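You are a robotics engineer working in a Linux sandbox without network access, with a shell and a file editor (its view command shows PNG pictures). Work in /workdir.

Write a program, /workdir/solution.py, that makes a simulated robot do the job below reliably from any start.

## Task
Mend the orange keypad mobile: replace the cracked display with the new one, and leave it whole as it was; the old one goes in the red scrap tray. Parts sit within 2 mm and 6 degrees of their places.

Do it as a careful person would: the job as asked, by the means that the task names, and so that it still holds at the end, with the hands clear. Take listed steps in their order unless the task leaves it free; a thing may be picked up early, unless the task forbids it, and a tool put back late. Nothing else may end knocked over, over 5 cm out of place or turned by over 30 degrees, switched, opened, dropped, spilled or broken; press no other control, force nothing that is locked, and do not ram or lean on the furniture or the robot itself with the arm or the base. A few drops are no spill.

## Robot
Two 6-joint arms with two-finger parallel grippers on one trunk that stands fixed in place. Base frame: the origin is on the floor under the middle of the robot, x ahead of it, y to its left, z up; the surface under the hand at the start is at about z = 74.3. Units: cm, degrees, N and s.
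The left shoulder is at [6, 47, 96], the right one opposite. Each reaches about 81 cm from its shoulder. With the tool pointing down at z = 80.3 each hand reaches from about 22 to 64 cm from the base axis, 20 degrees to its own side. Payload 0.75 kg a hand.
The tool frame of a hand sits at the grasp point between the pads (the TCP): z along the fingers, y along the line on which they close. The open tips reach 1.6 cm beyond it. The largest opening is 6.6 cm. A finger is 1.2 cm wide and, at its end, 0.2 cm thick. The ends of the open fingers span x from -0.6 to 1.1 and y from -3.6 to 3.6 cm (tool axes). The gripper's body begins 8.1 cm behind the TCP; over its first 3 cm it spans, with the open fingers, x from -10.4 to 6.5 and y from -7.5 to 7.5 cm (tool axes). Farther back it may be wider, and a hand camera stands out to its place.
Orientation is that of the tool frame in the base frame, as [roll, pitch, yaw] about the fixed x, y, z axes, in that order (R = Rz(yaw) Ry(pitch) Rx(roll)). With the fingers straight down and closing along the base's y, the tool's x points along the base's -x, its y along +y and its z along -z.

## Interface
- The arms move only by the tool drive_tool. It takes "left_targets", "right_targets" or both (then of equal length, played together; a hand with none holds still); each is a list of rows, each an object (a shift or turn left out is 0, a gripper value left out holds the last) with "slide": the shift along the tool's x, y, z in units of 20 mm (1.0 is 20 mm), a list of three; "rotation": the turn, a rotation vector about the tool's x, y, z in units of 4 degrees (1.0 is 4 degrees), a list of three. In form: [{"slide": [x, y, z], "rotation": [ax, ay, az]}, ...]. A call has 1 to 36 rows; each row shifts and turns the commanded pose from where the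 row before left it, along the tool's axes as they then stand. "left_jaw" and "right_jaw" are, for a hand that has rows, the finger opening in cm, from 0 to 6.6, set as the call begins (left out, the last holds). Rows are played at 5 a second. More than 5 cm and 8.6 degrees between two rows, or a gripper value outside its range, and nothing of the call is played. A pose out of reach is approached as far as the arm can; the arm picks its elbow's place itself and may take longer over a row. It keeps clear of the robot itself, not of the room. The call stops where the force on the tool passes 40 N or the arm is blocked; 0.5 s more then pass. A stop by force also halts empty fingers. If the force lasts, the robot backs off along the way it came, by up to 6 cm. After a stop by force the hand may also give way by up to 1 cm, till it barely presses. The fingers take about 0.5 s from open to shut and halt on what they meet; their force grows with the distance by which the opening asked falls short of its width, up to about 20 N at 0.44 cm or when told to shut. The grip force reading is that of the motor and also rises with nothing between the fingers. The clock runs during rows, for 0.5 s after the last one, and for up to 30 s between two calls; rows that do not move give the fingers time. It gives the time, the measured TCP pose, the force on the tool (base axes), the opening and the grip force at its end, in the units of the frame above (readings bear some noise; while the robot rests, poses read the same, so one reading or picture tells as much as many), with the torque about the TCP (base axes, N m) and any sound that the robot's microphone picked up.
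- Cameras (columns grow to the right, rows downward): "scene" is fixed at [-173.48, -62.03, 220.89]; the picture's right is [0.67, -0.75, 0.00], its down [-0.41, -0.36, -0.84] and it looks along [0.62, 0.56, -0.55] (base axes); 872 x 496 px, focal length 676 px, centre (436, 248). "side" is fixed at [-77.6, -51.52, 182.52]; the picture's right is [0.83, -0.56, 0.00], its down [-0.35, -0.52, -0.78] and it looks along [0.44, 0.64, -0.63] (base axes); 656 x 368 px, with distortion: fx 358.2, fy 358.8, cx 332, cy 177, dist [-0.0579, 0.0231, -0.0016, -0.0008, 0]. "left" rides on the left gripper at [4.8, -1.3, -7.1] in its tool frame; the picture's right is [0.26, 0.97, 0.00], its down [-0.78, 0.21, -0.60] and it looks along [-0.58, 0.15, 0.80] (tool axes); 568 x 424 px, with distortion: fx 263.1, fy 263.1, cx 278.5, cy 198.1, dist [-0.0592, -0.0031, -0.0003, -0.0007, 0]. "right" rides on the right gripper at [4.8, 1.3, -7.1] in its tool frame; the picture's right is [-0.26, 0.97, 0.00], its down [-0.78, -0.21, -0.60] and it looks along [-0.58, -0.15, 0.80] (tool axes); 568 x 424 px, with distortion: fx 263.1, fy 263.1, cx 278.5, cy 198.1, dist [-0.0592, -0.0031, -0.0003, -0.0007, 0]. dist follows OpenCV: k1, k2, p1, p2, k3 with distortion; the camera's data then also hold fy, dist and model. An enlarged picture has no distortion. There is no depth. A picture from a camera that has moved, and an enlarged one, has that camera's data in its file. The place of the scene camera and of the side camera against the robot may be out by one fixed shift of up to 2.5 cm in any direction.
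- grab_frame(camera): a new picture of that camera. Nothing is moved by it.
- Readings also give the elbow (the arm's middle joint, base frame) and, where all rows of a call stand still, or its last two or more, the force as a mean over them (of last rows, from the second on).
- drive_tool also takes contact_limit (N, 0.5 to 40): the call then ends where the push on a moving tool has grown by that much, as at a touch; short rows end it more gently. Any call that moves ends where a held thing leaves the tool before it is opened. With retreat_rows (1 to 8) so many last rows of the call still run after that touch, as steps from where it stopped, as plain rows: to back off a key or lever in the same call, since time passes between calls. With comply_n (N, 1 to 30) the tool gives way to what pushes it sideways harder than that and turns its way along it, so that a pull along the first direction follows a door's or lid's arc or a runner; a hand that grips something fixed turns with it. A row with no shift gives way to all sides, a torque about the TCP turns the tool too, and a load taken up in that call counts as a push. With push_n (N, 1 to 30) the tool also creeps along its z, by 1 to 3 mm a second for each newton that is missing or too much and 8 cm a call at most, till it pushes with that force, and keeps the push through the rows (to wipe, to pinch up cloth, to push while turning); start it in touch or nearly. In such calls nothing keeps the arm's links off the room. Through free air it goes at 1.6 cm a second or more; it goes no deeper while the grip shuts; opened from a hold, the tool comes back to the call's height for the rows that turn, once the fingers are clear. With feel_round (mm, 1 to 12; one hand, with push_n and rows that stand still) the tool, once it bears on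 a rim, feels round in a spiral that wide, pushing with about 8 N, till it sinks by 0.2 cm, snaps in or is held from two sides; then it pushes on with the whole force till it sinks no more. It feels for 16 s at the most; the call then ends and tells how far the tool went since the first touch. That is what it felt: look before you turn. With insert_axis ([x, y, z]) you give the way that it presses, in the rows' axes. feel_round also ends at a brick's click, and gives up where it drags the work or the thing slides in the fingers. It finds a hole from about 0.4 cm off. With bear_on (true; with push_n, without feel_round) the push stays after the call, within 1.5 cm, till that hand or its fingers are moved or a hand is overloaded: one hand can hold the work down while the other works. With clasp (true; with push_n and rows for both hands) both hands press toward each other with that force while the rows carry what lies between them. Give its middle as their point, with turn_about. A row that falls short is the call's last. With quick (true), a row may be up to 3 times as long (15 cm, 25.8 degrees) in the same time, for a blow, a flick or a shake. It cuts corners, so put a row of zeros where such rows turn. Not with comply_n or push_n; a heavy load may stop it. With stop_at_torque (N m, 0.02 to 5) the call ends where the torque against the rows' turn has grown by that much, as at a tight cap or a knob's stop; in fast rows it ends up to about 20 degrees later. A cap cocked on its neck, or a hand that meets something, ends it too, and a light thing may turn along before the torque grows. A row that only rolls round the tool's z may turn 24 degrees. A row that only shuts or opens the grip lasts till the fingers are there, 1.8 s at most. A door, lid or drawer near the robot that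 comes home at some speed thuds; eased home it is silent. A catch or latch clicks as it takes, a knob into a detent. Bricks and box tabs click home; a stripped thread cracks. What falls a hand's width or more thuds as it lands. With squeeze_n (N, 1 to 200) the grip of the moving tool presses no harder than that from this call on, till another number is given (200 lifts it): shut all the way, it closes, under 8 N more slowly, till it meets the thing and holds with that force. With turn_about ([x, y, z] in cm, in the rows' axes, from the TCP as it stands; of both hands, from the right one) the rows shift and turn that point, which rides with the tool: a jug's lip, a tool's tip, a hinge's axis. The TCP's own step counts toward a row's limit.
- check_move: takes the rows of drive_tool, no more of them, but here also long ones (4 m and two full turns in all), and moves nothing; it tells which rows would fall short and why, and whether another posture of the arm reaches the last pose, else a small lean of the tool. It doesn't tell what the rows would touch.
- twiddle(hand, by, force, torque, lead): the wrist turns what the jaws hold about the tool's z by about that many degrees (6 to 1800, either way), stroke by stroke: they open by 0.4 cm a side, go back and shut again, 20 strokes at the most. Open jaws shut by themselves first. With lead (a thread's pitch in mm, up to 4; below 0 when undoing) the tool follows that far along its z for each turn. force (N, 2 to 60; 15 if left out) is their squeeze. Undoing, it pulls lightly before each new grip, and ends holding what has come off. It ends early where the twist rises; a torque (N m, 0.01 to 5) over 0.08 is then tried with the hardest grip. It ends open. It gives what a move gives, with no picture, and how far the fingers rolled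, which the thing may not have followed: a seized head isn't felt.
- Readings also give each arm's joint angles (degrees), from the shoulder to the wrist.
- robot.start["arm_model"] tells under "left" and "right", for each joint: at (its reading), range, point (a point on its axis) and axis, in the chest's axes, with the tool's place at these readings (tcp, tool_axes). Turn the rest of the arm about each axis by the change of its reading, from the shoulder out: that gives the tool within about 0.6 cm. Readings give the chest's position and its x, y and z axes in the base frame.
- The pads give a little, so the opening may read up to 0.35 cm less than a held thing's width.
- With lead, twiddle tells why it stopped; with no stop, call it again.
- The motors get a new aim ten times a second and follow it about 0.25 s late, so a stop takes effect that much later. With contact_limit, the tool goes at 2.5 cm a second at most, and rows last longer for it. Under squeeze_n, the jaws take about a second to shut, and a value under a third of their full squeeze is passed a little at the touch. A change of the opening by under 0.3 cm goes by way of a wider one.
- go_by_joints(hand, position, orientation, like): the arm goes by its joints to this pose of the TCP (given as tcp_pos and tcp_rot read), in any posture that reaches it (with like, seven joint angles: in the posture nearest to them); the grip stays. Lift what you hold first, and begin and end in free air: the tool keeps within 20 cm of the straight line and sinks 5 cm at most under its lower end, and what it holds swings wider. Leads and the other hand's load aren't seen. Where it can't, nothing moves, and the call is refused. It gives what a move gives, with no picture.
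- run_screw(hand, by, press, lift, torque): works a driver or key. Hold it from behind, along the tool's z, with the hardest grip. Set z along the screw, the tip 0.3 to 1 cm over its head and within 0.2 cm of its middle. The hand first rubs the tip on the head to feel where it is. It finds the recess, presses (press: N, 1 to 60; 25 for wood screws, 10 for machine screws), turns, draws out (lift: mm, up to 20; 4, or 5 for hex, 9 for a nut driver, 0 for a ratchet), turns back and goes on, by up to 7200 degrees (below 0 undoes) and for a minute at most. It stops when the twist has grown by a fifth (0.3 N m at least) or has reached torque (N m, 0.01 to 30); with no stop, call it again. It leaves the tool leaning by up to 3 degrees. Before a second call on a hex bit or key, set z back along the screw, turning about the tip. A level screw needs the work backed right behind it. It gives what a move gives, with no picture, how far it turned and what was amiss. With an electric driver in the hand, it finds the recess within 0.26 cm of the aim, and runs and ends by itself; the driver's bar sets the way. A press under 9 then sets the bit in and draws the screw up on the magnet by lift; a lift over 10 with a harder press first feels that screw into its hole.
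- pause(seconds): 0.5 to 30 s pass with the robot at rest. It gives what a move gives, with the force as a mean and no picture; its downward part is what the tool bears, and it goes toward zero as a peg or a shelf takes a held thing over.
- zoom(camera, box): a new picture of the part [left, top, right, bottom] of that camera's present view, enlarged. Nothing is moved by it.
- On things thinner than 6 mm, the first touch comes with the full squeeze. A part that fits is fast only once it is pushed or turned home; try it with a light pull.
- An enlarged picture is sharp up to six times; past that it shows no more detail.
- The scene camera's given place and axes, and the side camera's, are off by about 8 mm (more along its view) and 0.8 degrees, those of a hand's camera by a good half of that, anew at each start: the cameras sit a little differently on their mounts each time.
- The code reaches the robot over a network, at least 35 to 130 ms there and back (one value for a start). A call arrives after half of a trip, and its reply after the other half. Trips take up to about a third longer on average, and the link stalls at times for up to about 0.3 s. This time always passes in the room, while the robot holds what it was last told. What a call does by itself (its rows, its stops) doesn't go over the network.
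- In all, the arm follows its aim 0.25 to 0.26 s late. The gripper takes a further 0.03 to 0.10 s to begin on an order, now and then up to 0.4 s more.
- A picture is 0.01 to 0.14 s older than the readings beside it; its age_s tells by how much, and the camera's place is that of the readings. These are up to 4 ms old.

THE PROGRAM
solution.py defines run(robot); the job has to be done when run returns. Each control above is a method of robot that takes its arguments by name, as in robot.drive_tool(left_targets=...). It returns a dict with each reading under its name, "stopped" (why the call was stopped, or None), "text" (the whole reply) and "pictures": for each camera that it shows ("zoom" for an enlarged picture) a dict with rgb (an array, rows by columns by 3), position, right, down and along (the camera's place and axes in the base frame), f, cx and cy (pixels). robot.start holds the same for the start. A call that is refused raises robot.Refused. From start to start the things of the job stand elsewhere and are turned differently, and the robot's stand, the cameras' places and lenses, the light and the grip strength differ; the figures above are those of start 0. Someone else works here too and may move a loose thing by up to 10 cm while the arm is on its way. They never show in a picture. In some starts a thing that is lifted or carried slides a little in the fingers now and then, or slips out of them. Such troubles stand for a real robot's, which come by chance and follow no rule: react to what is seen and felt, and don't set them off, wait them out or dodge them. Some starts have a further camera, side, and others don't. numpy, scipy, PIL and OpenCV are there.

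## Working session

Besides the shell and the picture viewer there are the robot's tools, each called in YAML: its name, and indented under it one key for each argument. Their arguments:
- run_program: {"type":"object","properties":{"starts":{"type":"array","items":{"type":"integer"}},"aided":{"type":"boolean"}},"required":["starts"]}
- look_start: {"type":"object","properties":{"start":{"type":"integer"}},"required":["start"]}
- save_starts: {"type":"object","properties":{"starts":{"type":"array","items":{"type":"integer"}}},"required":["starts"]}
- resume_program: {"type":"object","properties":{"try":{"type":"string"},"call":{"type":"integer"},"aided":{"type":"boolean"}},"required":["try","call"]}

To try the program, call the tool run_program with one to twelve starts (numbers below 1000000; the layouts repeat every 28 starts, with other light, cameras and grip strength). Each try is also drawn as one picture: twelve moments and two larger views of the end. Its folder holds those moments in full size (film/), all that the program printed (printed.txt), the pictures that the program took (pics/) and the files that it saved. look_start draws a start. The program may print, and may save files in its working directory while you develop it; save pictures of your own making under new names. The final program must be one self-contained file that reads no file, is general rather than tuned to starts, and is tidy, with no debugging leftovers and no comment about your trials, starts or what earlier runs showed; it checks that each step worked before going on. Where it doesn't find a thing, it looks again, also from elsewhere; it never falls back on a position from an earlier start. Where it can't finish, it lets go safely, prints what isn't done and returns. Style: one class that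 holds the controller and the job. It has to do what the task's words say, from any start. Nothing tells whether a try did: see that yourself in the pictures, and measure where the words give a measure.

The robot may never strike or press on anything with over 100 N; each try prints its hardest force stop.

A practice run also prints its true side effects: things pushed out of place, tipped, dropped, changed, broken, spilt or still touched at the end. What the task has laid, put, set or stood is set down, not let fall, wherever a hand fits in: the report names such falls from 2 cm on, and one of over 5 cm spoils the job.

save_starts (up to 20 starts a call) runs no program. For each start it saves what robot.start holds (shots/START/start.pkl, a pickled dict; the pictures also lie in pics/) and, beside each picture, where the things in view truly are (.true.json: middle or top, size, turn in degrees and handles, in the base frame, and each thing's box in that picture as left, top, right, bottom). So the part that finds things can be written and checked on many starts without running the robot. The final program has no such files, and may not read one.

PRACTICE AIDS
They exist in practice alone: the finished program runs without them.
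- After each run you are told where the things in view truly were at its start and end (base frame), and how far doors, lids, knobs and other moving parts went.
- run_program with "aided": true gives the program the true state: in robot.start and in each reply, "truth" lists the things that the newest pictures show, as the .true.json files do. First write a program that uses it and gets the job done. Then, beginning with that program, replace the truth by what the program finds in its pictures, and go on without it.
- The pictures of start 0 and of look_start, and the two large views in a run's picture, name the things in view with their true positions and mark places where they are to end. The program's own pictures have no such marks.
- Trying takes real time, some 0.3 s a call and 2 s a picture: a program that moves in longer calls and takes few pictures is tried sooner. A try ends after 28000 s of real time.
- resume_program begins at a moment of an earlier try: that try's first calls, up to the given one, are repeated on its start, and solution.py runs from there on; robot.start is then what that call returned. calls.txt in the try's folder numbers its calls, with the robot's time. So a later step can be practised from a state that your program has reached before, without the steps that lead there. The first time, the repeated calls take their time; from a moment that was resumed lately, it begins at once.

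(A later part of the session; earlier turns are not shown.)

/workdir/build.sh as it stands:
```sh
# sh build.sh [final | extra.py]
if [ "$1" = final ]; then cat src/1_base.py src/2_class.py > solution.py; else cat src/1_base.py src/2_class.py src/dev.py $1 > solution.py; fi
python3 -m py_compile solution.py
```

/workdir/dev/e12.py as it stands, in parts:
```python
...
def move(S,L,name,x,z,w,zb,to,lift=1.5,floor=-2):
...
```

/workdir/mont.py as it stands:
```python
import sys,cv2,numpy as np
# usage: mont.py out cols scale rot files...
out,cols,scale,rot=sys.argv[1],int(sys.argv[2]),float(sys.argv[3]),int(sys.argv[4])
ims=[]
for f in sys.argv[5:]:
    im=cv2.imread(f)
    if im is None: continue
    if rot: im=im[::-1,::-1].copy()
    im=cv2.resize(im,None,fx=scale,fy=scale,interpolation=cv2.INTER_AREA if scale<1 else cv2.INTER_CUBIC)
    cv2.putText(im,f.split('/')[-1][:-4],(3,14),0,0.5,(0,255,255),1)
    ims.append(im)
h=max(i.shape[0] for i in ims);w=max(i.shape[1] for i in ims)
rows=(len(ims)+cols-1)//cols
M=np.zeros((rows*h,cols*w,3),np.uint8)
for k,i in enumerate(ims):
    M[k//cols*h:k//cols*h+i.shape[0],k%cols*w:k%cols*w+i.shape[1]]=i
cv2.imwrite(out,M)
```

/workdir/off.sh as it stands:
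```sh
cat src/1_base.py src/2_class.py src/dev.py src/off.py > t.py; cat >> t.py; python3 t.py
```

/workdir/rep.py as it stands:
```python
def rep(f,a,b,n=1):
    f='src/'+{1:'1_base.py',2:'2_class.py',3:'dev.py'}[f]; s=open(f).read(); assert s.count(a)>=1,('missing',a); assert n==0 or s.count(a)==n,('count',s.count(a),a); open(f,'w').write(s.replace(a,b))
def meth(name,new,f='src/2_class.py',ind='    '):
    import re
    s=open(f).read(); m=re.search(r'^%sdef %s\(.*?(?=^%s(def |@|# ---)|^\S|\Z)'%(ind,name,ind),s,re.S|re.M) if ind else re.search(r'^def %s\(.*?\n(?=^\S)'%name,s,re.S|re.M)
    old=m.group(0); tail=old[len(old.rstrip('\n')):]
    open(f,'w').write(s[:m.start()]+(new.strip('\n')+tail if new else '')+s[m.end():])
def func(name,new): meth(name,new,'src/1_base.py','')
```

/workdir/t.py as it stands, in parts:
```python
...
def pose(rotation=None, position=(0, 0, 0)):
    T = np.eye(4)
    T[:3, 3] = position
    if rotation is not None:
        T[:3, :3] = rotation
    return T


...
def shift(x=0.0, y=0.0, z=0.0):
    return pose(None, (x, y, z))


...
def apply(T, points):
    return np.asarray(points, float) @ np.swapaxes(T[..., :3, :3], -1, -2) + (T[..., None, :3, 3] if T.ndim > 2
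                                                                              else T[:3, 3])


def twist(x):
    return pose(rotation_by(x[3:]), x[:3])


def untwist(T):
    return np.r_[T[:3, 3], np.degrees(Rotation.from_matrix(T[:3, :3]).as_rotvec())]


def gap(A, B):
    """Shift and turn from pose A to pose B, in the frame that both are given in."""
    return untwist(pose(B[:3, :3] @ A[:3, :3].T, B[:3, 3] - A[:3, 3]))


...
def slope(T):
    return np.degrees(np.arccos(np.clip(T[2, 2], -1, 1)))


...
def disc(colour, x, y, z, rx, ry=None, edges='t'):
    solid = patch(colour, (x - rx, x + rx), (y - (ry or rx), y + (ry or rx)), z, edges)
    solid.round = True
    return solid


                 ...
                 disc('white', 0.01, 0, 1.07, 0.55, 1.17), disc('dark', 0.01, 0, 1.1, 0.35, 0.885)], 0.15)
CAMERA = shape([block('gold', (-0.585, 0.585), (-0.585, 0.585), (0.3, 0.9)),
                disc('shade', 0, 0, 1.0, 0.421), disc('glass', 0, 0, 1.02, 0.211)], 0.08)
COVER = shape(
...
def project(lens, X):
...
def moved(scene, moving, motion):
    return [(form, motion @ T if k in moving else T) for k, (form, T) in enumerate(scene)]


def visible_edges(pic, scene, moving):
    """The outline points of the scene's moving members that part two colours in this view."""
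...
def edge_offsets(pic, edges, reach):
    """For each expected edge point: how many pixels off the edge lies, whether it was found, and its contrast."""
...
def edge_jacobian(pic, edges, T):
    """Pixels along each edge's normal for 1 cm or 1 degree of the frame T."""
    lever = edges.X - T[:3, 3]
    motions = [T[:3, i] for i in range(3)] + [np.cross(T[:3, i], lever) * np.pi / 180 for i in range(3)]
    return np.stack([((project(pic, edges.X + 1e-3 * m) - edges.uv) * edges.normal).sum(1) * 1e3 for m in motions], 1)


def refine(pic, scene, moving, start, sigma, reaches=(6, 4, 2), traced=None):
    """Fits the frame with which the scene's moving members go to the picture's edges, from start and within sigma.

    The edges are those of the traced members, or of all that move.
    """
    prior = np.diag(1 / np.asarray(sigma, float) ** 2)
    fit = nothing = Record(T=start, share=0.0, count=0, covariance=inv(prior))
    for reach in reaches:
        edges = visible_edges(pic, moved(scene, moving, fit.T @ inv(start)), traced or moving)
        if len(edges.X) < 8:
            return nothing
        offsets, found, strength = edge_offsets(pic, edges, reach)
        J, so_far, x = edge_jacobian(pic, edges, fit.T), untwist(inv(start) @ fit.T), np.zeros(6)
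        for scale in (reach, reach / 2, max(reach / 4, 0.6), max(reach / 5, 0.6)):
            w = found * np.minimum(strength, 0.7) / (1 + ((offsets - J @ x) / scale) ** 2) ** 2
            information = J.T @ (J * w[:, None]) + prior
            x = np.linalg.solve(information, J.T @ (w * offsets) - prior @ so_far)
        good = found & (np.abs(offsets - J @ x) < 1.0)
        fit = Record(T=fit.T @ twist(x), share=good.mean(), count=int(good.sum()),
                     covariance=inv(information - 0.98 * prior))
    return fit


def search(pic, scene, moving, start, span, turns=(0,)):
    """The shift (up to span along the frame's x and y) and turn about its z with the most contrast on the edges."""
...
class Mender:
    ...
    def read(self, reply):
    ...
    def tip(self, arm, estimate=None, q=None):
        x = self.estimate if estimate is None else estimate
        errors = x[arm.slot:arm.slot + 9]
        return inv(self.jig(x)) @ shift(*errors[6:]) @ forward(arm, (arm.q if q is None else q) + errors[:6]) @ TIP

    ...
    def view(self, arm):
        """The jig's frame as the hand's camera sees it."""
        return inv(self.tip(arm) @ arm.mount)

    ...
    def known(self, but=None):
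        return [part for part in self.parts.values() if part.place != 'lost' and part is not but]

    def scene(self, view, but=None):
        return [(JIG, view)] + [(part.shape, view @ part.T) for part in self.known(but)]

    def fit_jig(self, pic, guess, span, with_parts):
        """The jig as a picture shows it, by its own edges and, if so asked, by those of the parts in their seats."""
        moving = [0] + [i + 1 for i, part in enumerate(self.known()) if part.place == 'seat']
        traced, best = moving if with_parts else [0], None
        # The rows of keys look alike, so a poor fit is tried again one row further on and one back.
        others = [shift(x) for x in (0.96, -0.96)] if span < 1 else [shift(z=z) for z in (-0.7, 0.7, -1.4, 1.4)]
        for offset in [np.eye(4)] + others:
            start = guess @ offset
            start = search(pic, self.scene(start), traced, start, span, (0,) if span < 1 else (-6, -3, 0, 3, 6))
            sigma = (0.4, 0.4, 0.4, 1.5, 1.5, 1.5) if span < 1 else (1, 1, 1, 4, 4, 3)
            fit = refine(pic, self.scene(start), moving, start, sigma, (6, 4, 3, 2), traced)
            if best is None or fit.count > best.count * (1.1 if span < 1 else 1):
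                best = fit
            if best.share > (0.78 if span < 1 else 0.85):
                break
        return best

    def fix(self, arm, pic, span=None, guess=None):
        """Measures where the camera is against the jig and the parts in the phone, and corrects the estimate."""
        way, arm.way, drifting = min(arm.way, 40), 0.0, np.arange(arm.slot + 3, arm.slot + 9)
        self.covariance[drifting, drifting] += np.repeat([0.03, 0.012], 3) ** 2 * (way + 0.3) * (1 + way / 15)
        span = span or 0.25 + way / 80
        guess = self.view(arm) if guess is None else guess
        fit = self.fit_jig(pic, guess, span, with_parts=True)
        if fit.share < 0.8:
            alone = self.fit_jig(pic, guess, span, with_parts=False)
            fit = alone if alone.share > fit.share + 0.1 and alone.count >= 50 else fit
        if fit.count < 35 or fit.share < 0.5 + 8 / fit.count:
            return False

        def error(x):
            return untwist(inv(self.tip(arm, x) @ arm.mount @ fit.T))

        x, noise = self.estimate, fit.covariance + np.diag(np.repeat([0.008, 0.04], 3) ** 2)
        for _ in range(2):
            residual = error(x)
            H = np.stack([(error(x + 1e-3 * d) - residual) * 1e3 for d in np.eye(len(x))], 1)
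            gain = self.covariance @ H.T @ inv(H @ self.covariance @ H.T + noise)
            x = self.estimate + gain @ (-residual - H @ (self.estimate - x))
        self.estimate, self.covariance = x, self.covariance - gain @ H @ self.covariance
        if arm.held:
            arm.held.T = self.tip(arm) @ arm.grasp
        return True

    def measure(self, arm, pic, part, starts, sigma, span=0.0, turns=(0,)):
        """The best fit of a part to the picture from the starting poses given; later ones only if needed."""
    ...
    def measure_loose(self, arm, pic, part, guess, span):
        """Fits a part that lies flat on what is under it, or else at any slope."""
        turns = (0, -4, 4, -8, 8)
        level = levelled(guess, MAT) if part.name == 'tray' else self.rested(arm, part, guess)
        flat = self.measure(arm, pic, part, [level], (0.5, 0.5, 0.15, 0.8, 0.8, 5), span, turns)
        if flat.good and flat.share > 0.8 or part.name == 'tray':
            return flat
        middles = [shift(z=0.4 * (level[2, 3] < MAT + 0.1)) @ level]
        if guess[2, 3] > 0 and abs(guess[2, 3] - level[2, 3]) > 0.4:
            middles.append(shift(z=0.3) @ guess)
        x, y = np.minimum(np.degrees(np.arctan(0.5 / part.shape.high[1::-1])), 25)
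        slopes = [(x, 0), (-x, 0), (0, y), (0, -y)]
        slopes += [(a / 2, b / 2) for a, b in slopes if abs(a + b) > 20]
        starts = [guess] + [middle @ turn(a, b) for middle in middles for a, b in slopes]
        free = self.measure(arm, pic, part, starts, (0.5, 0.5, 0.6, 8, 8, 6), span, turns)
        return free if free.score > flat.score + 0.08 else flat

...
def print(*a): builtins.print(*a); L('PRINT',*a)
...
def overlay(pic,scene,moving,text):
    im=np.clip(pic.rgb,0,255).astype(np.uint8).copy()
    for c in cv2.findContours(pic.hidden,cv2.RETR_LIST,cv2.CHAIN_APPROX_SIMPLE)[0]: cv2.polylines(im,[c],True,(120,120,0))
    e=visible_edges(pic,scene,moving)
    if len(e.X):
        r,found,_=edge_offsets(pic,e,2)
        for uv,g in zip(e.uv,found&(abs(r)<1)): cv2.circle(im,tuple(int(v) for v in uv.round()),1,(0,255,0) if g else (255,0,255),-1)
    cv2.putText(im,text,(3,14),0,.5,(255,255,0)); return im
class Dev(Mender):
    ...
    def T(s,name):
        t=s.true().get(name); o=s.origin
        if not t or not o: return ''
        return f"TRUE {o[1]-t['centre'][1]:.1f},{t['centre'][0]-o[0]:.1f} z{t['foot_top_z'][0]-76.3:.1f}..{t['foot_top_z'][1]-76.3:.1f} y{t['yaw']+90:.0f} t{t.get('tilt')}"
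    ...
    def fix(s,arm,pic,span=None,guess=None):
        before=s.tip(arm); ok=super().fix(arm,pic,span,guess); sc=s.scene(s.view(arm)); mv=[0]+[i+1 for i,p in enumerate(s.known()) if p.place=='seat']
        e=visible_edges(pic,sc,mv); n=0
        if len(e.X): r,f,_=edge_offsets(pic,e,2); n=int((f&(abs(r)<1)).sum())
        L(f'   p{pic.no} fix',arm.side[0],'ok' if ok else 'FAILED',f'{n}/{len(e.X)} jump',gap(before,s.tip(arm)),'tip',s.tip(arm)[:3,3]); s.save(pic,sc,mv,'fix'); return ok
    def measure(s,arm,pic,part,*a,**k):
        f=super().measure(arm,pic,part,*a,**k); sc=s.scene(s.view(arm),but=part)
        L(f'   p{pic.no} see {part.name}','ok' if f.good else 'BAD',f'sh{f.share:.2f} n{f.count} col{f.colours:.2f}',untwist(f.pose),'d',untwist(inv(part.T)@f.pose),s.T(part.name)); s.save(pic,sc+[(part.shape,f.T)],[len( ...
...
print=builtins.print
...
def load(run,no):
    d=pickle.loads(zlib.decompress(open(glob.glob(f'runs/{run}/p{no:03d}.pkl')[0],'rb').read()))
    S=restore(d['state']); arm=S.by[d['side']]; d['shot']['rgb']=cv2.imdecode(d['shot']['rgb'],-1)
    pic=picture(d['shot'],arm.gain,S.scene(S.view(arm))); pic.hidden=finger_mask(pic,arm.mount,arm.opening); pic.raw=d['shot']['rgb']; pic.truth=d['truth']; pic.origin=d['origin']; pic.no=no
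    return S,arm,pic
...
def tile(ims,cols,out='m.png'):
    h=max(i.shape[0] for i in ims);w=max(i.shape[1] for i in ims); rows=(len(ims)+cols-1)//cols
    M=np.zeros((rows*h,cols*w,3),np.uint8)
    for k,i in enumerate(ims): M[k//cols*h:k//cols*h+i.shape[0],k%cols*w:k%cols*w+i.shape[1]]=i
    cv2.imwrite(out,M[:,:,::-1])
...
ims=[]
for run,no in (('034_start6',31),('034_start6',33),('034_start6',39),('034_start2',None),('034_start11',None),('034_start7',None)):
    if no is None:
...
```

View /workdir/m.png

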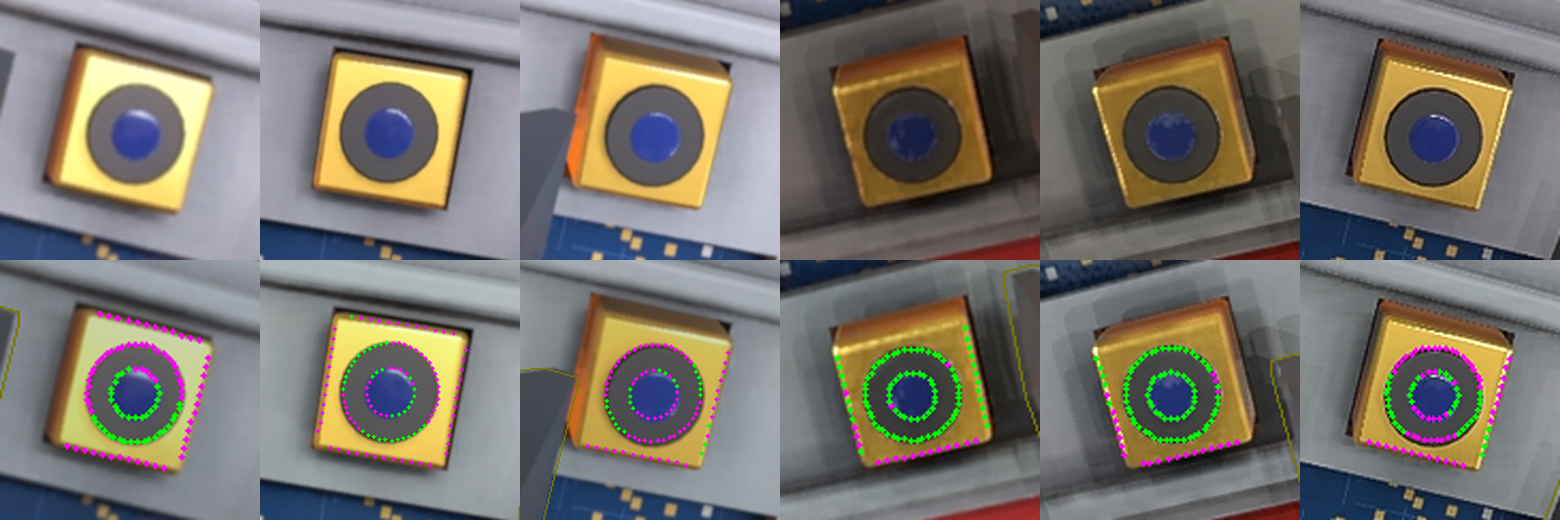

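```bash
cd /workdir && cat > dev/seated.py <<'E'
import re,collections
rows=collections.defaultdict(list)
for d in sorted(glob.glob('runs/03[1-4]_start*')):
    run=d[5:]; lines=open(d+'/log.txt').read().split('\n')
    for i,l in enumerate(lines):
        m=re.match(r'== pick (\w+) from (seat|mat)',l)
        if not m: continue
        for l2 in lines[i+1:i+5]:
            m2=re.match(r'\s+p(\d+) see '+m[1],l2)
            if m2:
                S,arm,pic=load(run,int(m2[1])); p=S.parts[m[1]]
                if m[2]=='seat':
                    S.fix(arm,pic); f=S.measure(arm,pic,p,[p.seat],(0.2,0.2,0.12,2,2,3)); e=untwist(inv(p.seat)@f.pose)
                    rows[m[1],'seat'].append((f.share,*e[:3],slope(f.pose),f.colours))
                else:
                    f=S.measure_loose(arm,pic,p,p.T,0.8); rows[m[1],'mat'].append((f.share,0,0,f.pose[2,3]+2,slope(f.pose),f.colours))
                break
for k,v in sorted(rows.items()):
    v=np.array(v); print(k,len(v),'share %.2f min %.2f'%(v[:,0].mean(),v[:,0].min()),'xy max %.2f %.2f'%tuple(abs(v[:,1:3]).max(0)),'z mean %.2f range %.2f %.2f'%(v[:,3].mean(),v[:,3].min(),v[:,3].max()),'slope max %.1f'%v[:,4].max(),'col min %.2f'%v[:,5].min())
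E
time sh off.sh < dev/seated.py > before.txt; cat before.txt
python3 - <<'E'
from rep import *
func('refine','''def refine(pic, scene, moving, start, sigma, reaches=(6, 4, 2), traced=None):
    """Fits the frame with which the scene's moving members go to the picture's edges, from start and within sigma.

    The edges are those of the traced members, or of all that move. They are good to a pixel, or to 0.3 mm at best.
    """
    prior = np.diag(1 / np.asarray(sigma, float) ** 2)
    fit = nothing = Record(T=start, share=0.0, count=0, covariance=inv(prior))
    for reach in reaches:
        edges = visible_edges(pic, moved(scene, moving, fit.T @ inv(start)), traced or moving)
        if len(edges.X) < 8:
            return nothing
        grain = max(1, 0.03 * pic.f[0] / np.median(edges.X[:, 2]))
        offsets, found, strength = edge_offsets(pic, edges, round(reach * grain))
        offsets, J = offsets / grain, edge_jacobian(pic, edges, fit.T) / grain
        so_far, x = untwist(inv(start) @ fit.T), np.zeros(6)
        for scale in (reach, reach / 2, max(reach / 4, 0.6), max(reach / 5, 0.6)):
            w = found * np.minimum(strength, 0.7) / (1 + ((offsets - J @ x) / scale) ** 2) ** 2
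            information = J.T @ (J * w[:, None]) + prior
            x = np.linalg.solve(information, J.T @ (w * offsets) - prior @ so_far)
        good = found & (np.abs(offsets - J @ x) < 1.0)
        fit = Record(T=fit.T @ twist(x), share=good.mean(), count=int(good.sum()),
                     covariance=inv(information - 0.98 * prior))
    return fit
''')
rep(2,"[level], (0.5, 0.5, 0.15, 0.8, 0.8, 5), span, turns)","[level], (0.5, 0.5, 0.08, 0.8, 0.8, 5), span, turns)")
E
sh build.sh; sh off.sh < dev/seated.py
```

```text
('battery', 'mat') 10 share 0.88 min 0.02 xy max 0.00 0.00 z mean 0.04 range -0.06 0.16 slope max 0.5 col min -0.86
('battery', 'seat') 13 share 0.89 min 0.82 xy max 0.04 0.02 z mean -0.03 range -0.12 0.05 slope max 2.8 col min 0.69
('board', 'mat') 16 share 0.77 min 0.20 xy max 0.00 0.00 z mean 0.05 range -0.07 0.38 slope max 10.6 col min 0.09
('board', 'seat') 13 share 0.81 min 0.71 xy max 0.05 0.06 z mean 0.03 range -0.02 0.14 slope max 3.7 col min 0.63
('camera', 'mat') 10 share 0.87 min 0.56 xy max 0.00 0.00 z mean 0.01 range -0.14 0.25 slope max 4.8 col min 0.26
('camera', 'seat') 13 share 0.84 min 0.41 xy max 0.05 0.03 z mean -0.06 range -0.09 0.01 slope max 0.8 col min 0.37
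('cover', 'mat') 10 share 0.96 min 0.84 xy max 0.00 0.00 z mean 0.06 range -0.08 0.18 slope max 0.5 col min 0.57
('cover', 'seat') 14 share 0.97 min 0.90 xy max 0.02 0.01 z mean -0.01 range -0.05 0.01 slope max 0.9 col min 0.45
('frame', 'mat') 10 share 0.93 min 0.90 xy max 0.00 0.00 z mean 0.14 range 0.03 0.25 slope max 0.6 col min 0.36
('frame', 'seat') 13 share 0.90 min 0.81 xy max 0.02 0.01 z mean 0.03 range -0.00 0.05 slope max 0.5 col min 0.48
('new', 'mat') 4 share 0.96 min 0.89 xy max 0.00 0.00 z mean 0.17 range 0.07 0.30 slope max 0.5 col min 0.84
('old', 'seat') 14 share 0.89 min 0.82 xy max 0.02 0.01 z mean 0.06 range 0.03 0.08 slope max 1.1 col min 0.35
('speaker', 'mat') 10 share 0.91 min 0.80 xy max 0.00 0.00 z mean -0.00 range -0.41 0.14 slope max 3.9 col min 0.65
('speaker', 'seat') 13 share 0.88 min 0.73 xy max 0.06 0.02 z mean 0.04 range -0.01 0.09 slope max 1.9 col min 0.63
('battery', 'mat') 10 share 0.89 min 0.04 xy max 0.00 0.00 z mean 0.04 range -0.04 0.15 slope max 0.6 col min -0.87
('battery', 'seat') 13 share 0.95 min 0.88 xy max 0.03 0.02 z mean -0.03 range -0.11 0.05 slope max 2.5 col min 0.70
('board', 'mat') 16 share 0.77 min 0.20 xy max 0.00 0.00 z mean 0.05 range -0.05 0.38 slope max 10.6 col min 0.09
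('board', 'seat') 13 share 0.81 min 0.71 xy max 0.05 0.06 z mean 0.04 range -0.02 0.14 slope max 3.7 col min 0.63
('camera', 'mat') 10 share 0.94 min 0.64 xy max 0.00 0.00 z mean 0.03 range -0.02 0.33 slope max 6.8 col min 0.26
('camera', 'seat') 13 share 0.91 min 0.55 xy max 0.03 0.03 z mean -0.05 range -0.07 0.00 slope max 0.7 col min 0.37
('cover', 'mat') 10 share 0.96 min 0.84 xy max 0.00 0.00 z mean 0.06 range -0.08 0.17 slope max 0.5 col min 0.57
('cover', 'seat') 14 share 0.97 min 0.90 xy max 0.02 0.01 z mean -0.01 range -0.05 0.01 slope max 0.9 col min 0.45
('frame', 'mat') 10 share 0.93 min 0.90 xy max 0.00 0.00 z mean 0.14 range 0.03 0.24 slope max 0.7 col min 0.36
('frame', 'seat') 13 share 0.90 min 0.81 xy max 0.02 0.01 z mean 0.03 range -0.00 0.05 slope max 0.5 col min 0.48
('new', 'mat') 4 share 0.98 min 0.95 xy max 0.00 0.00 z mean 0.16 range 0.07 0.28 slope max 0.5 col min 0.84
('old', 'seat') 14 share 0.94 min 0.87 xy max 0.02 0.00 z mean 0.05 range 0.03 0.07 slope max 1.0 col min 0.35
('speaker', 'mat') 10 share 1.00 min 1.00 xy max 0.00 0.00 z mean -0.03 range -0.41 0.07 slope max 3.1 col min 0.68
('speaker', 'seat') 13 share 0.92 min 0.78 xy max 0.03 0.02 z mean 0.04 range -0.02 0.07 slope max 1.1 col min 0.63
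real	1m48.641s
user	1m45.323s
sys	0m3.285s
```

```bash
cd /workdir && sh off.sh <<'E'
import re
ims=[]
for run,no in (('034_start6',31),('034_start6',33),('034_start6',39),('034_start7',30),('034_start2',31),('034_start6',253)):
    S,arm,pic=load(run,no)
    if no in (31,30,253): S.fix(arm,pic)
    p=S.parts['camera']; v=S.view(arm); f=S.measure(arm,pic,p,[p.seat],(0.2,0.2,0.05,.5,.5,3))
    sc=S.scene(v,but=p)+[(p.shape,f.T)]; e=visible_edges(pic,sc,[len(sc)-1]); r,found,st=edge_offsets(pic,e,6)
    P=apply(inv(f.T),e.X); sh=p.shape; i=norm(P[:,None]-sh.points[None],axis=2).argmin(1); out=np.cross(sh.directions[i],[0,0,1.])
    px=((project(pic,e.X+1e-3*out@f.T[:3,:3].T)-e.uv)*e.normal).sum(1)*1e3; d=r/px
    print(run,no,'%.2f'%f.share,untwist(f.pose),'ceil',pic.ceiling)
    for o in range(3):
        m=sh.owners[i]==o; print('  ',o,m.sum(),'found',(found&m).sum(),np.percentile(d[m&found],[10,50,90]).round(3).tolist() if (m&found).any() else '', 'strength %.2f'%np.median(st[m]))
E
```

```text
034_start6 31 0.55 [ 5.2  -0.02  1.   -0.01 -0.01 -0.38] ceil [195.64 204.52 199.5 ]
   0 36 found 36 [0.021, 0.046, 0.057] strength 0.36
   1 49 found 48 [-0.041, -0.022, -0.005] strength 0.34
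   2 24 found 24 [-0.061, -0.001, 0.014] strength 0.83
034_start6 33 0.72 [ 5.21  0.    0.99 -0.    0.   -0.18] ceil [238.07 248.91 235.77]
   0 48 found 46 [-0.049, 0.038, 0.051] strength 0.32
   1 49 found 49 [-0.008, -0.006, -0.002] strength 0.58
   2 24 found 24 [-0.028, 0.003, 0.008] strength 0.85
034_start6 39 1.00 [ 5.16 -0.05  1.01 -0.04  0.04 -0.11] ceil [203.71 211.25 204.41]
   0 24 found 24 [0.008, 0.011, 0.017] strength 0.46
   1 49 found 49 [-0.003, 0.0, 0.006] strength 0.51
   2 24 found 24 [-0.016, 0.005, 0.008] strength 0.77
034_start7 30 0.98 [ 5.19  0.    0.99  0.04  0.01 -0.28] ceil [263.47 275.62 266.  ]
   0 24 found 24 [-0.03, -0.004, 0.015] strength 0.51
   1 49 found 49 [-0.014, -0.005, -0.0] strength 0.66
   2 24 found 24 [-0.018, 0.0, 0.004] strength 0.91
034_start2 31 0.89 [ 5.21 -0.    0.99  0.02  0.03 -0.15] ceil [304.   341.6  357.72]
   0 36 found 32 [-0.031, -0.012, 0.002] strength 0.26
   1 49 found 49 [-0.01, -0.005, -0.002] strength 0.48
   2 24 found 24 [-0.01, -0.002, 0.006] strength 0.63
034_start6 253 0.99 [ 5.21  0.02  0.99 -0.08 -0.03  0.19] ceil [168.89 177.4  172.9 ]
   0 25 found 25 [-0.016, -0.008, 0.002] strength 0.31
   1 49 found 49 [-0.018, -0.011, -0.007] strength 0.38
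   2 24 found 24 [-0.002, 0.006, 0.01] strength 0.39
```

```bash
cd /workdir && awk '/== pick new from loose/{f=1} f{print; n++} /does not go/{exit}' runs/034_start7/log.txt | grep -v -e '->' | sed 's/  */ /g; s/ d \[.*TRUE/ T/; s/tip .*//' | cut -c1-120 | head -60
```

```text
== pick new from loose t=281.8 call 206 cpu 50 right at [-0.4 0. 0.17] dir 180 lean 15 cost 1.0
 p50 fix r FAILED 25/25 jump [0. 0. 0. 0. 0. 0.] 
 p51 see new BAD sh0.30 n56 col0.90 [15.98 5.72 -1.8 0.12 0.1 -3.61] T 15.9,5.7 z-2.0..-0.3 y-4 t13
 p51 see new ok sh0.96 n164 col0.94 [ 15.98 5.7 -1.31 -0.38 -13.5 -4.29] T 15.9,5.7 z-2.0..-0.3 y-4 t13
 settle 2 [-0.05 0.07 -0.33 -0.42 -0.1 -0.07]
 settle 3 [-0.09 0.01 0.08 -0.01 0.27 0.24]
 shut w 4.06 
 p52 see new ok sh0.96 n142 col0.69 [ 15.66 5.83 -0.55 -0.01 -12.78 -4.18] T 15.6,5.9 z-1.2..0.4 y-4 t12
 held w 4.06 grasp off [ 0.03 0.01 0.51 0.34 0.16 -0.05] clicks 0
 insert 297.9
 carry to [3.2 0. 0.3 0. 0. 0. ]
 p53 fix r ok 183/209 jump [-0.03 0. 0.05 -0.31 0.18 0.01] 
 p53 see new ok sh0.92 n116 col0.80 [ 3.01 0.03 2.6 -0.05 0.54 0.33] T 3.1,0.0 z2.5..3.1 y0 t1
 settle 7 [ 0.05 -0.09 -0.11 -0.45 -0.34 0.28]
 p54 fix r ok 163/212 jump [ 0.05 -0. 0. -0.03 -0.03 0.07] 
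 p54 see new ok sh1.00 n146 col0.60 [ 3.23 -0.06 0.88 -0.65 -0.56 0.15] T 3.3,-0.1 z0.8..1.4 y0 t1
 settle 5 [-0.07 0.05 -0.16 -0.27 -0.15 0.17]
 p55 fix r ok 149/207 jump [ 0.01 -0.01 0.01 -0.01 -0.02 0. ] 
 p55 see new ok sh1.00 n147 col0.59 [ 3.12 0.06 0.85 -0.51 -0.21 0.02] T 3.2,0.0 z0.8..1.4 y0 t1
 settle 4 [ 0.07 -0.03 -0.1 -0.05 -0.1 0.14]
 p56 fix r ok 161/207 jump [ 0.02 -0.01 0.02 -0.02 -0.01 -0.03] 
 p56 see new ok sh1.00 n148 col0.59 [ 3.22 -0.04 0.84 -0.21 -0.14 0.11] T 3.2,0.0 z0.8..1.3 y0 t0
 settle 9 [ 0.02 -0.01 -0.12 0.07 -0.35 0.21]
 p57 fix r ok 159/216 jump [ 0. 0.01 -0.02 -0.01 0.01 0. ] 
 p57 see new ok sh1.00 n148 col0.60 [ 3.22 0.07 0.84 -0.18 -0.47 0.06] T 3.2,0.1 z0.8..1.3 y0 t0
 settle 7 [-0.26 0.26 -0.07 0.48 0.74 0.03]
 p58 fix r ok 153/183 jump [-0.01 0.02 0.02 0.02 -0.08 0.01] 
 p58 see new ok sh0.99 n133 col0.49 [2.79 0.33 0.97 0.47 0.53 0.12] T 2.8,0.3 z0.9..1.5 y0 t1
 settle 6 [-0.05 0. 0.07 -0.02 -0.17 0.26]
 p59 fix r ok 159/210 jump [-0. -0.01 -0.01 -0.01 0.05 -0.03] 
 p59 see new ok sh0.93 n136 col0.63 [ 3.21 -0.03 0.84 -0.19 -0.06 0.25] T 3.2,0.0 z0.8..1.3 y0 t0
 settle 7 [ 0.03 -0.07 -0.16 0.01 0.05 -0.09]
 p60 fix r ok 161/218 jump [ 0.02 0.01 -0. -0.02 -0.02 -0. ] 
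 p60 see new ok sh0.99 n146 col0.61 [ 3.21 0.03 0.84 0.03 0.06 -0.09] T 3.2,0.0 z0.8..1.3 y0 t0
 settle 3 [ 0.05 0.01 0.04 0.14 -0.04 -0.13]
 p61 fix r ok 167/212 jump [ 0. -0.01 -0.01 0.01 0.01 0.02] 
 p61 see new ok sh0.98 n144 col0.63 [ 3.21 -0.04 0.84 -0.05 -0.16 -0.06] T 3.2,0.0 z0.8..1.3 y0 t0
 settle 6 [-0. -0.01 0.06 0.23 0.04 -0.03]
 p62 fix r ok 159/207 jump [ 0.01 0. 0. -0.01 0.01 0. ] 
 p62 see new ok sh0.97 n142 col0.62 [ 3.22 -0.04 0.84 0.14 0.01 -0.01] T 3.3,0.0 z0.8..1.3 y0 t0
 settle 4 [-0.01 -0.01 -0.07 -0.04 -0.1 0.01]
 p63 fix r ok 154/209 jump [-0.01 -0.02 0.04 0. 0.01 0.05] 
 p63 see new ok sh1.00 n148 col0.58 [ 3.12 0.03 0.83 -0.21 0.01 0.11] T 3.1,0.0 z0.8..1.3 y0 t0
PRINT Trying again: the new display does not go into its seat.
```

```bash
cd /workdir && f(){ awk -v a="== pick $2 from mat" 'index($0,a){f=1} f&&/ insert/{g=1} g{print} g&&/let go/{exit}' runs/034_start$1/log.txt | grep -v -e '->' -e ' fix ' | sed 's/  */ /g; s/ d \[.*TRUE/ T/; s/ F \[.*, / F/' | cut -c1-110; }; f 2 cover; f 2 frame; f 11 frame
```

```text
 insert 652.7
 carry to [ 0. -4.5 1.5 0. 0. 0. ]
 carry to [0. 0. 1.5 0. 0. 0. ]
 p110 see cover ok sh0.95 n459 col0.83 [-0.1 0.42 2.74 0.69 -0.06 -0.13] T -0.1,0.0 z2.7..3.7 y0 t0
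 settle 8 [ 0.05 0.17 0.06 0.87 0.33 -0.19]
 p111 see cover ok sh0.95 n459 col0.82 [-0.06 -0.18 1.34 0.52 0.51 -0.15] T 0.0,-0.3 z1.7..2.6 y0 t0
 settle 6 [-0.05 -0.08 -0.43 -0.33 0.09 0.02]
 bear 0.3 tip [-0.09 0.09 1.54] F2.5] clicks 1
 p112 see cover ok sh0.95 n463 col0.81 [-0.22 0.04 1.3 -0.22 0.21 0.13] T 0.0,0.0 z1.6..2.7 y0 t1
 settle 8 [-0.01 -0.07 -0.27 -0.14 0.82 -0.11]
 bear 0.3 tip [ 0. -0.14 1.67] F3.2] clicks 1
 p113 see cover ok sh0.95 n459 col0.86 [-0.07 -0.18 1.45 -0.32 0.85 -0.11] T 0.2,-0.3 z1.7..2.8 y0 t1
 settle 7 [ 0.03 0.04 0.03 0.31 -0.82 0.09]
 bear 0.3 tip [0.04 0.05 1.8 ] F4.0] clicks 1
 p114 see cover ok sh0.95 n463 col0.85 [-0. 0.04 1.53 0.18 -0.46 0.01] T 0.3,0.0 z1.7..2.9 y0 t1
 let go [-0. 0.04 1.53 0.18 -0.46 0.01] F4.0]
 insert 421.4
 carry to [0. 4.5 0.33 0. 0. 0. ]
 carry to [0. 0. 0.33 0. 0. 0. ]
 p74 see frame ok sh0.88 n246 col0.52 [-0.07 -0.04 1.77 0.08 2.2 -0.43] T 0.0,0.0 z1.4..3.5 y-1 t3
 settle 7 [-0.16 -0.03 -0.19 -0.96 0.28 -0.32]
 bear 0.3 tip [-0.11 0.02 1.07] F3.1] clicks 0
 p75 see frame ok sh0.88 n206 col0.57 [-0.03 -0.01 0.45 -1.95 0.17 -0.52] T 0.0,0.0 z0.3..2.0 y-1 t2
 let go [-0.03 -0.01 0.45 -1.95 0.17 -0.52] F3.1]
 insert 444.9
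 carry to [0. 4.5 0.33 0. 0. 0. ]
 carry to [0. 0. 0.33 0. 0. 0. ]
 p79 see frame ok sh0.91 n224 col0.43 [ 0.04 -0.17 1.85 -0.48 -0.55 0.07] T 0.1,-0.2 z1.8..3.4 y0 t1
 settle 9 [ 0.15 -0.02 -0.31 -0.2 -0.56 -0.41]
 bear 0.3 tip [ 0.14 -0.05 1.6 ] F5.8] clicks 0
 p80 see frame ok sh0.94 n229 col0.43 [ 0.14 -0.06 0.78 -0.61 -1.12 0.09] T 0.1,0.0 z0.6..2.4 y0 t2
 settle 8 [ 0.06 -0.09 -0. 0.09 -0.45 -0.3 ]
 bear 0.3 tip [ 0.17 -0.07 1.59] F5.6] clicks 0
 p82 see frame ok sh0.90 n235 col0.43 [-0.71 -0.08 0.7 -0.16 0.11 -0.11] T 0.2,-0.1 z0.7..2.4 y0 t1
 settle 8 [-0.04 0.07 0.04 -0.07 -0.09 -0.14]
 bear 0.3 tip [ 0.05 -0. 1.42] F5.0] clicks 0
 p83 see frame ok sh0.95 n201 col0.44 [ 0.95 -0.02 0.63 -0.34 -2. 0.25] T 1.0,0.0 z0.4..2.4 y0 t2
 settle 8 [ 0.03 0.06 0.06 0.04 -0.01 -0.32]
 bear 0.3 tip [0.09 0.02 1.53] F6.0] clicks 0
 p84 see frame ok sh0.90 n202 col0.43 [ 0.14 0. 0.77 -0.47 -0.6 -0.35] T 0.2,0.0 z0.7..2.4 y-1 t1
 settle 9 [-0.13 -0.02 0.02 0.55 0.85 -0.16]
 bear 0.3 tip [-0.22 0.01 1.61] F5.1] clicks 0
 p85 see frame ok sh0.82 n211 col0.40 [-0.24 -0.02 0.94 -0.76 1.79 -0.51] T -0.2,0.0 z0.7..2.5 y-1 t2
 settle 5 [ 0.05 -0.1 -0.15 0.41 -0.17 -0.01]
 ! 540.8 None ['heard: snap']
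 bear 0.3 tip [0.03 0.01 1.23] F6.2] clicks 1
 p86 see frame ok sh0.97 n195 col0.52 [-0.03 0. 0.38 0.09 -0.14 -0.12] T 0.0,0.0 z0.3..1.8 y0 t1
 let go [-0.03 0. 0.38 0.09 -0.14 -0.12] F6.2]
```

```bash
cd /workdir && f(){ awk -v a="== pick $2 from mat" 'index($0,a){f=1} f{print} f&&/let go/{exit}' runs/034_start$1/log.txt | grep -e ' fix ' | sed 's/  */ /g' | cut -c1-110; }; f 2 cover; f 11 frame; python3 mont.py m.png 3 0.9 0 runs/034_start2/v109fix.jpg runs/034_start2/v110fix.jpg runs/034_start2/v111fix.jpg runs/034_start11/v080fix.jpg runs/034_start11/v081fix.jpg runs/034_start11/v082fix.jpg
```

```text
 p106 fix l ok 139/205 jump [ 0.13 0.35 0.07 -0.01 -0.07 0.21] tip [-1.38 -8.48 1.72]
 p109 fix l ok 248/302 jump [-0.03 0.03 -0.03 0.12 -0.1 -0.05] tip [ 0.07 -4.4 3.06]
 p110 fix l ok 0/0 jump [ 0.05 0.37 0.05 0.49 -0.08 -0.08] tip [-0.08 0.44 3. ]
 p111 fix l ok 29/48 jump [-0.07 -0.29 -0.42 -0.1 0.16 0.05] tip [-0.04 -0.16 1.6 ]
 p112 fix l ok 43/44 jump [-0.11 -0.03 0.04 -0.05 0.06 0.12] tip [-0.2 0.06 1.58]
 p113 fix l ok 46/47 jump [-0.05 -0.02 0.03 -0.04 0.02 0.1 ] tip [-0.05 -0.16 1.71]
 p114 fix l ok 47/47 jump [-0.01 0.01 0.01 0.02 0.01 -0. ] tip [0.02 0.06 1.8 ]
 p75 fix r ok 132/189 jump [-0.22 0.25 0.01 0.37 0.2 -0.01] tip [8.06 9.58 2.11]
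 p78 fix r ok 284/341 jump [-0.05 0.11 0.06 0.36 -0.03 -0.05] tip [-0.01 4.69 3.1 ]
 p79 fix r ok 90/109 jump [-0.02 0. -0.1 -0.3 -0.07 -0.06] tip [ 0.04 -0.16 2.66]
 p80 fix r FAILED 49/83 jump [0. 0. 0. 0. 0. 0.] tip [ 0.14 -0.05 1.6 ]
 p81 fix r FAILED 14/74 jump [0. 0. 0. 0. 0. 0.] tip [ 0.14 -0.05 1.6 ]
 p82 fix r ok 34/129 jump [-0.87 0. -0.08 0.06 0.98 0.05] tip [-0.7 -0.07 1.51]
 p83 fix r ok 70/92 jump [ 0.88 -0. 0.02 0.09 -0.54 0.19] tip [ 0.93 -0. 1.44]
 p84 fix r ok 57/90 jump [ 0.04 -0. 0.05 -0.01 0. -0.17] tip [0.14 0.02 1.58]
 p85 fix r ok 74/93 jump [ 0.01 -0.01 0.13 -0.17 -0.16 -0.03] tip [-0.2 -0. 1.73]
 p86 fix r ok 160/164 jump [-0.05 0. -0.07 0.03 -0.36 -0.02] tip [-0.02 0.01 1.15]
```

View /workdir/m.png

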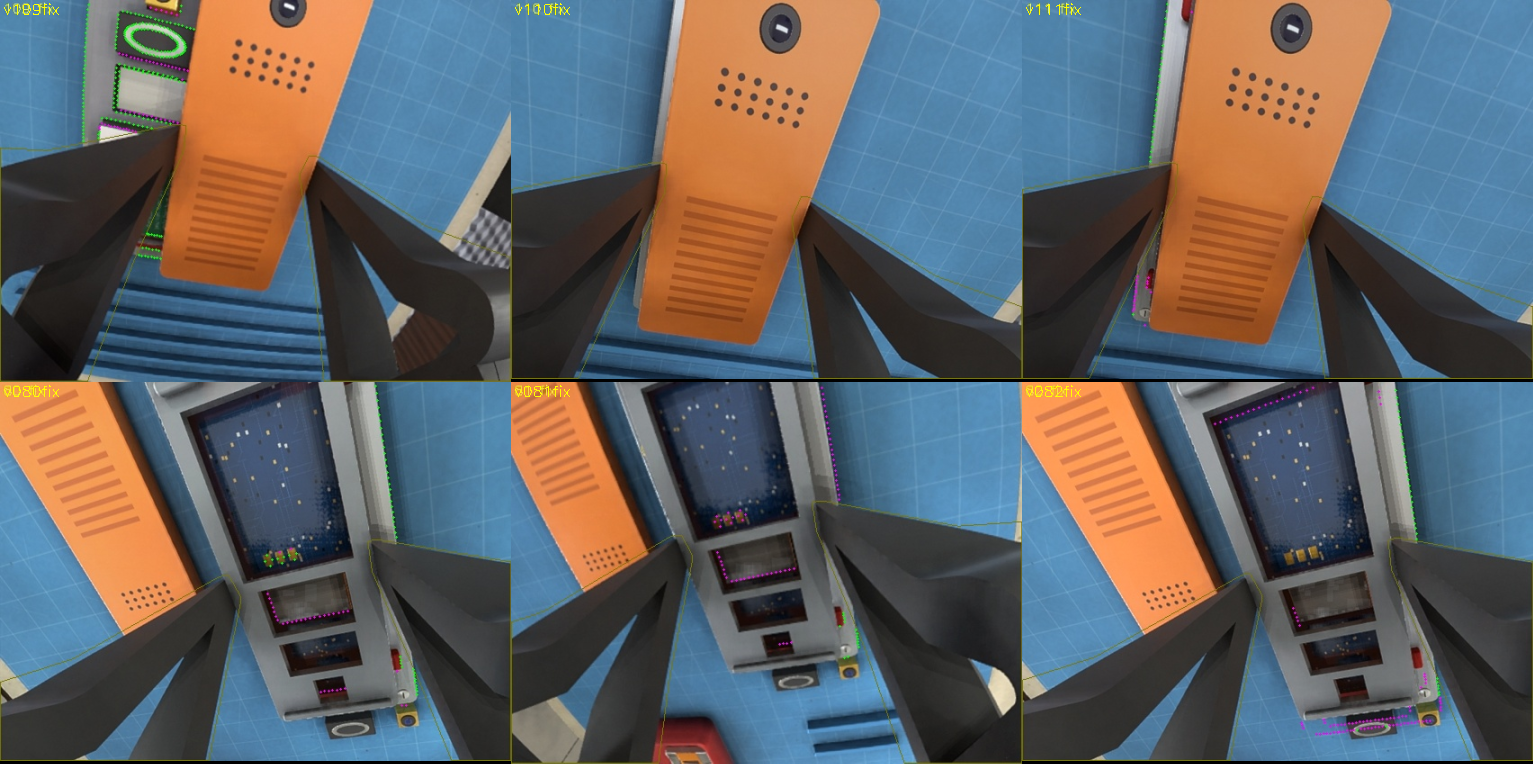

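```bash
cd /workdir && python3 - <<'E'
from rep import *
meth('fit_jig','''    def fit_jig(self, pic, guess, span, with_parts):
        """The jig as a picture shows it, by its own edges and, if so asked, by those of the parts in their seats."""
        moving = [0] + [i + 1 for i, part in enumerate(self.known()) if part.place == 'seat']
        traced, best = moving if with_parts else [0], None
        # The rows of keys look alike, so a poor fit is tried again one row further on and one back.
        others = [shift(x) for x in (0.96, -0.96)] if span < 1 else [shift(z=z) for z in (-0.7, 0.7, -1.4, 1.4)]
        for offset in [np.eye(4)] + others:
            start = guess @ offset
            start = search(pic, self.scene(start), traced, start, span, (0,) if span < 1 else (-6, -3, 0, 3, 6))
            sigma = (0.4, 0.4, 0.4, 1.5, 1.5, 1.5) if span < 1 else (1, 1, 1, 4, 4, 3)
            fit = refine(pic, self.scene(start), moving, start, sigma, (6, 4, 3, 2), traced)
            fit.sure = fit.count >= 100 and fit.share > 0.72
            if best is None or fit.count > best.count and (fit.sure or span >= 1):
                best = fit
            if best.share > (0.78 if span < 1 else 0.85):
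                break
        return best
''')
rep(2,"""            gain = self.covariance @ H.T @ inv(H @ self.covariance @ H.T + noise)
            x = self.estimate + gain @ (-residual - H @ (self.estimate - x))
""","""            surprise, weight = -residual - H @ (self.estimate - x), inv(H @ self.covariance @ H.T + noise)
            gain = self.covariance @ H.T @ weight
            x = self.estimate + gain @ surprise
        self.dbg = (fit.count, fit.share, surprise @ weight @ surprise)
        # A fit to few edges may have caught the wrong ones, so it must agree with what is known.
        if surprise @ weight @ surprise > 30 and not fit.sure:
            return False
""")
rep(1,"disc('shade', 0, 0, 1.0, 0.421)","disc('shade', 0, 0, 1.0, 0.415)")
rep(1,"(-0.585, 0.585), (-0.585, 0.585)","(-0.595, 0.595), (-0.595, 0.595)")
E
sh build.sh; cat > dev/gate.py <<'E'
import re
R=[]
for run in ('034_start2','034_start11','034_start7','032_start1'):
    for l in open(f'runs/{run}/log.txt'):
        m=re.match(r'\s+p(\d+) fix',l)
        if not m or int(m[1])<9: continue
        S,arm,pic=load(run,int(m[1])); way=arm.way; b=S.tip(arm); S.dbg=None
        ok=S.fix(arm,pic,None if abs(pic.k).max()==0 else 0.8)
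        if S.dbg:
            R.append(S.dbg+(way,))
            if S.dbg[2]>18: print(run,m[1],arm.held and arm.held.name,ok,'n%d sh%.2f chi %.0f'%S.dbg,'way %.0f'%way,gap(b,S.tip(arm))[:3])
R=np.array(R); print(len(R),np.percentile(R[:,2],[50,75,90,95]), 'weak',((R[:,0]<100)|(R[:,1]<.72)).sum())
E
time sh off.sh < dev/gate.py
```

```text
034_start2 31 None True n324 sh0.90 chi 23 way 138 [-0.62 -0.16 -0.  ]
034_start2 57 None True n424 sh0.86 chi 20 way 1 [-0.    0.03 -0.03]
034_start2 58 None True n429 sh0.88 chi 27 way 49 [ 0.27 -0.38 -0.21]
034_start2 96 None True n446 sh0.83 chi 27 way 3 [-0.09  0.05 -0.05]
034_start2 110 cover False n60 sh1.00 chi 80 way 5 [0. 0. 0.]
034_start2 111 cover True n109 sh0.95 chi 77 way 9 [-0.07 -0.29 -0.42]
034_start2 116 None True n571 sh0.88 chi 46 way 1 [-0.03 -0.01  0.34]
034_start2 118 None True n468 sh0.84 chi 24 way 23 [-0.02 -0.04  0.05]
034_start2 123 cover True n277 sh0.70 chi 18 way 16 [0.03 0.14 0.04]
034_start2 127 None True n558 sh0.90 chi 21 way 1 [0.14 0.02 0.14]
034_start11 28 speaker True n87 sh0.91 chi 29 way 22 [-0.03 -0.19 -0.4 ]
034_start11 33 camera False n76 sh0.70 chi 55 way 21 [0. 0. 0.]
034_start11 64 None True n411 sh0.85 chi 28 way 2 [-0.02 -0.03 -0.07]
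034_start11 102 None True n430 sh0.82 chi 35 way 2 [-0.09  0.05 -0.05]
034_start11 126 cover True n57 sh1.00 chi 19 way 11 [0.01 0.31 0.02]
034_start11 128 cover False n59 sh0.84 chi 50 way 0 [0. 0. 0.]
034_start7 73 None True n406 sh0.82 chi 22 way 2 [-0.03  0.04 -0.03]
034_start7 74 None True n408 sh0.91 chi 19 way 48 [ 0.24 -0.48 -0.29]
034_start7 99 None True n279 sh0.81 chi 34 way 2 [ 0.05  0.01 -0.  ]
032_start1 122 None True n88 sh0.77 chi 26 way 24 [-0.07 -0.29 -0.42]
269 [ 2.59  6.02 13.24 22.65] weak 69
real	2m48.503s
user	2m42.664s
sys	0m5.763s
```

```bash
cd /workdir && sh off.sh <<'E'
ims=[]
for run,no in (('034_start2',110),('034_start11',126)):
    S,arm,pic=load(run,no); v=S.view(arm)
    mv=[0]+[i+1 for i,p in enumerate(S.known()) if p.place=='seat']
    fit=S.fit_jig(pic,v,0.31,True); print(fit.count,fit.share,untwist(inv(v)@fit.T))
    a=overlay(pic,S.scene(v),mv,'prior'); sc=moved(S.scene(v),mv,fit.T@inv(v)); b=overlay(pic,sc,mv,'fit')
    e=visible_edges(pic,sc,mv); u=int(np.median(e.uv[:,0])); u=max(u,60)
    for i in (pic.raw,a,b): ims.append(cv2.resize(i[:300,u-60:u+60],None,fx=2,fy=2,interpolation=cv2.INTER_CUBIC))
    P=apply(inv(fit.T),e.X); print(np.unique(P[:,1:].round(1),axis=0,return_counts=True))
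tile(ims,6)
E
```

```text
60 1.0 [-0.23 -0.41 -0.13  0.04  0.23  0.06]
numpy/_core/fromnumeric.py:3860: RuntimeWarning: Mean of empty slice.
  return _methods._mean(a, axis=axis, dtype=dtype,
numpy/_core/_methods.py:144: RuntimeWarning: invalid value encountered in scalar divide
  ret = ret.dtype.type(ret / rcount)
Traceback (most recent call last):
  File "/workdir/t.py", line 1844, in <module>
    e=visible_edges(pic,sc,mv); u=int(np.median(e.uv[:,0])); u=max(u,60)
                                  ~~~^^^^^^^^^^^^^^^^^^^^^^
ValueError: cannot convert float NaN to integer
```

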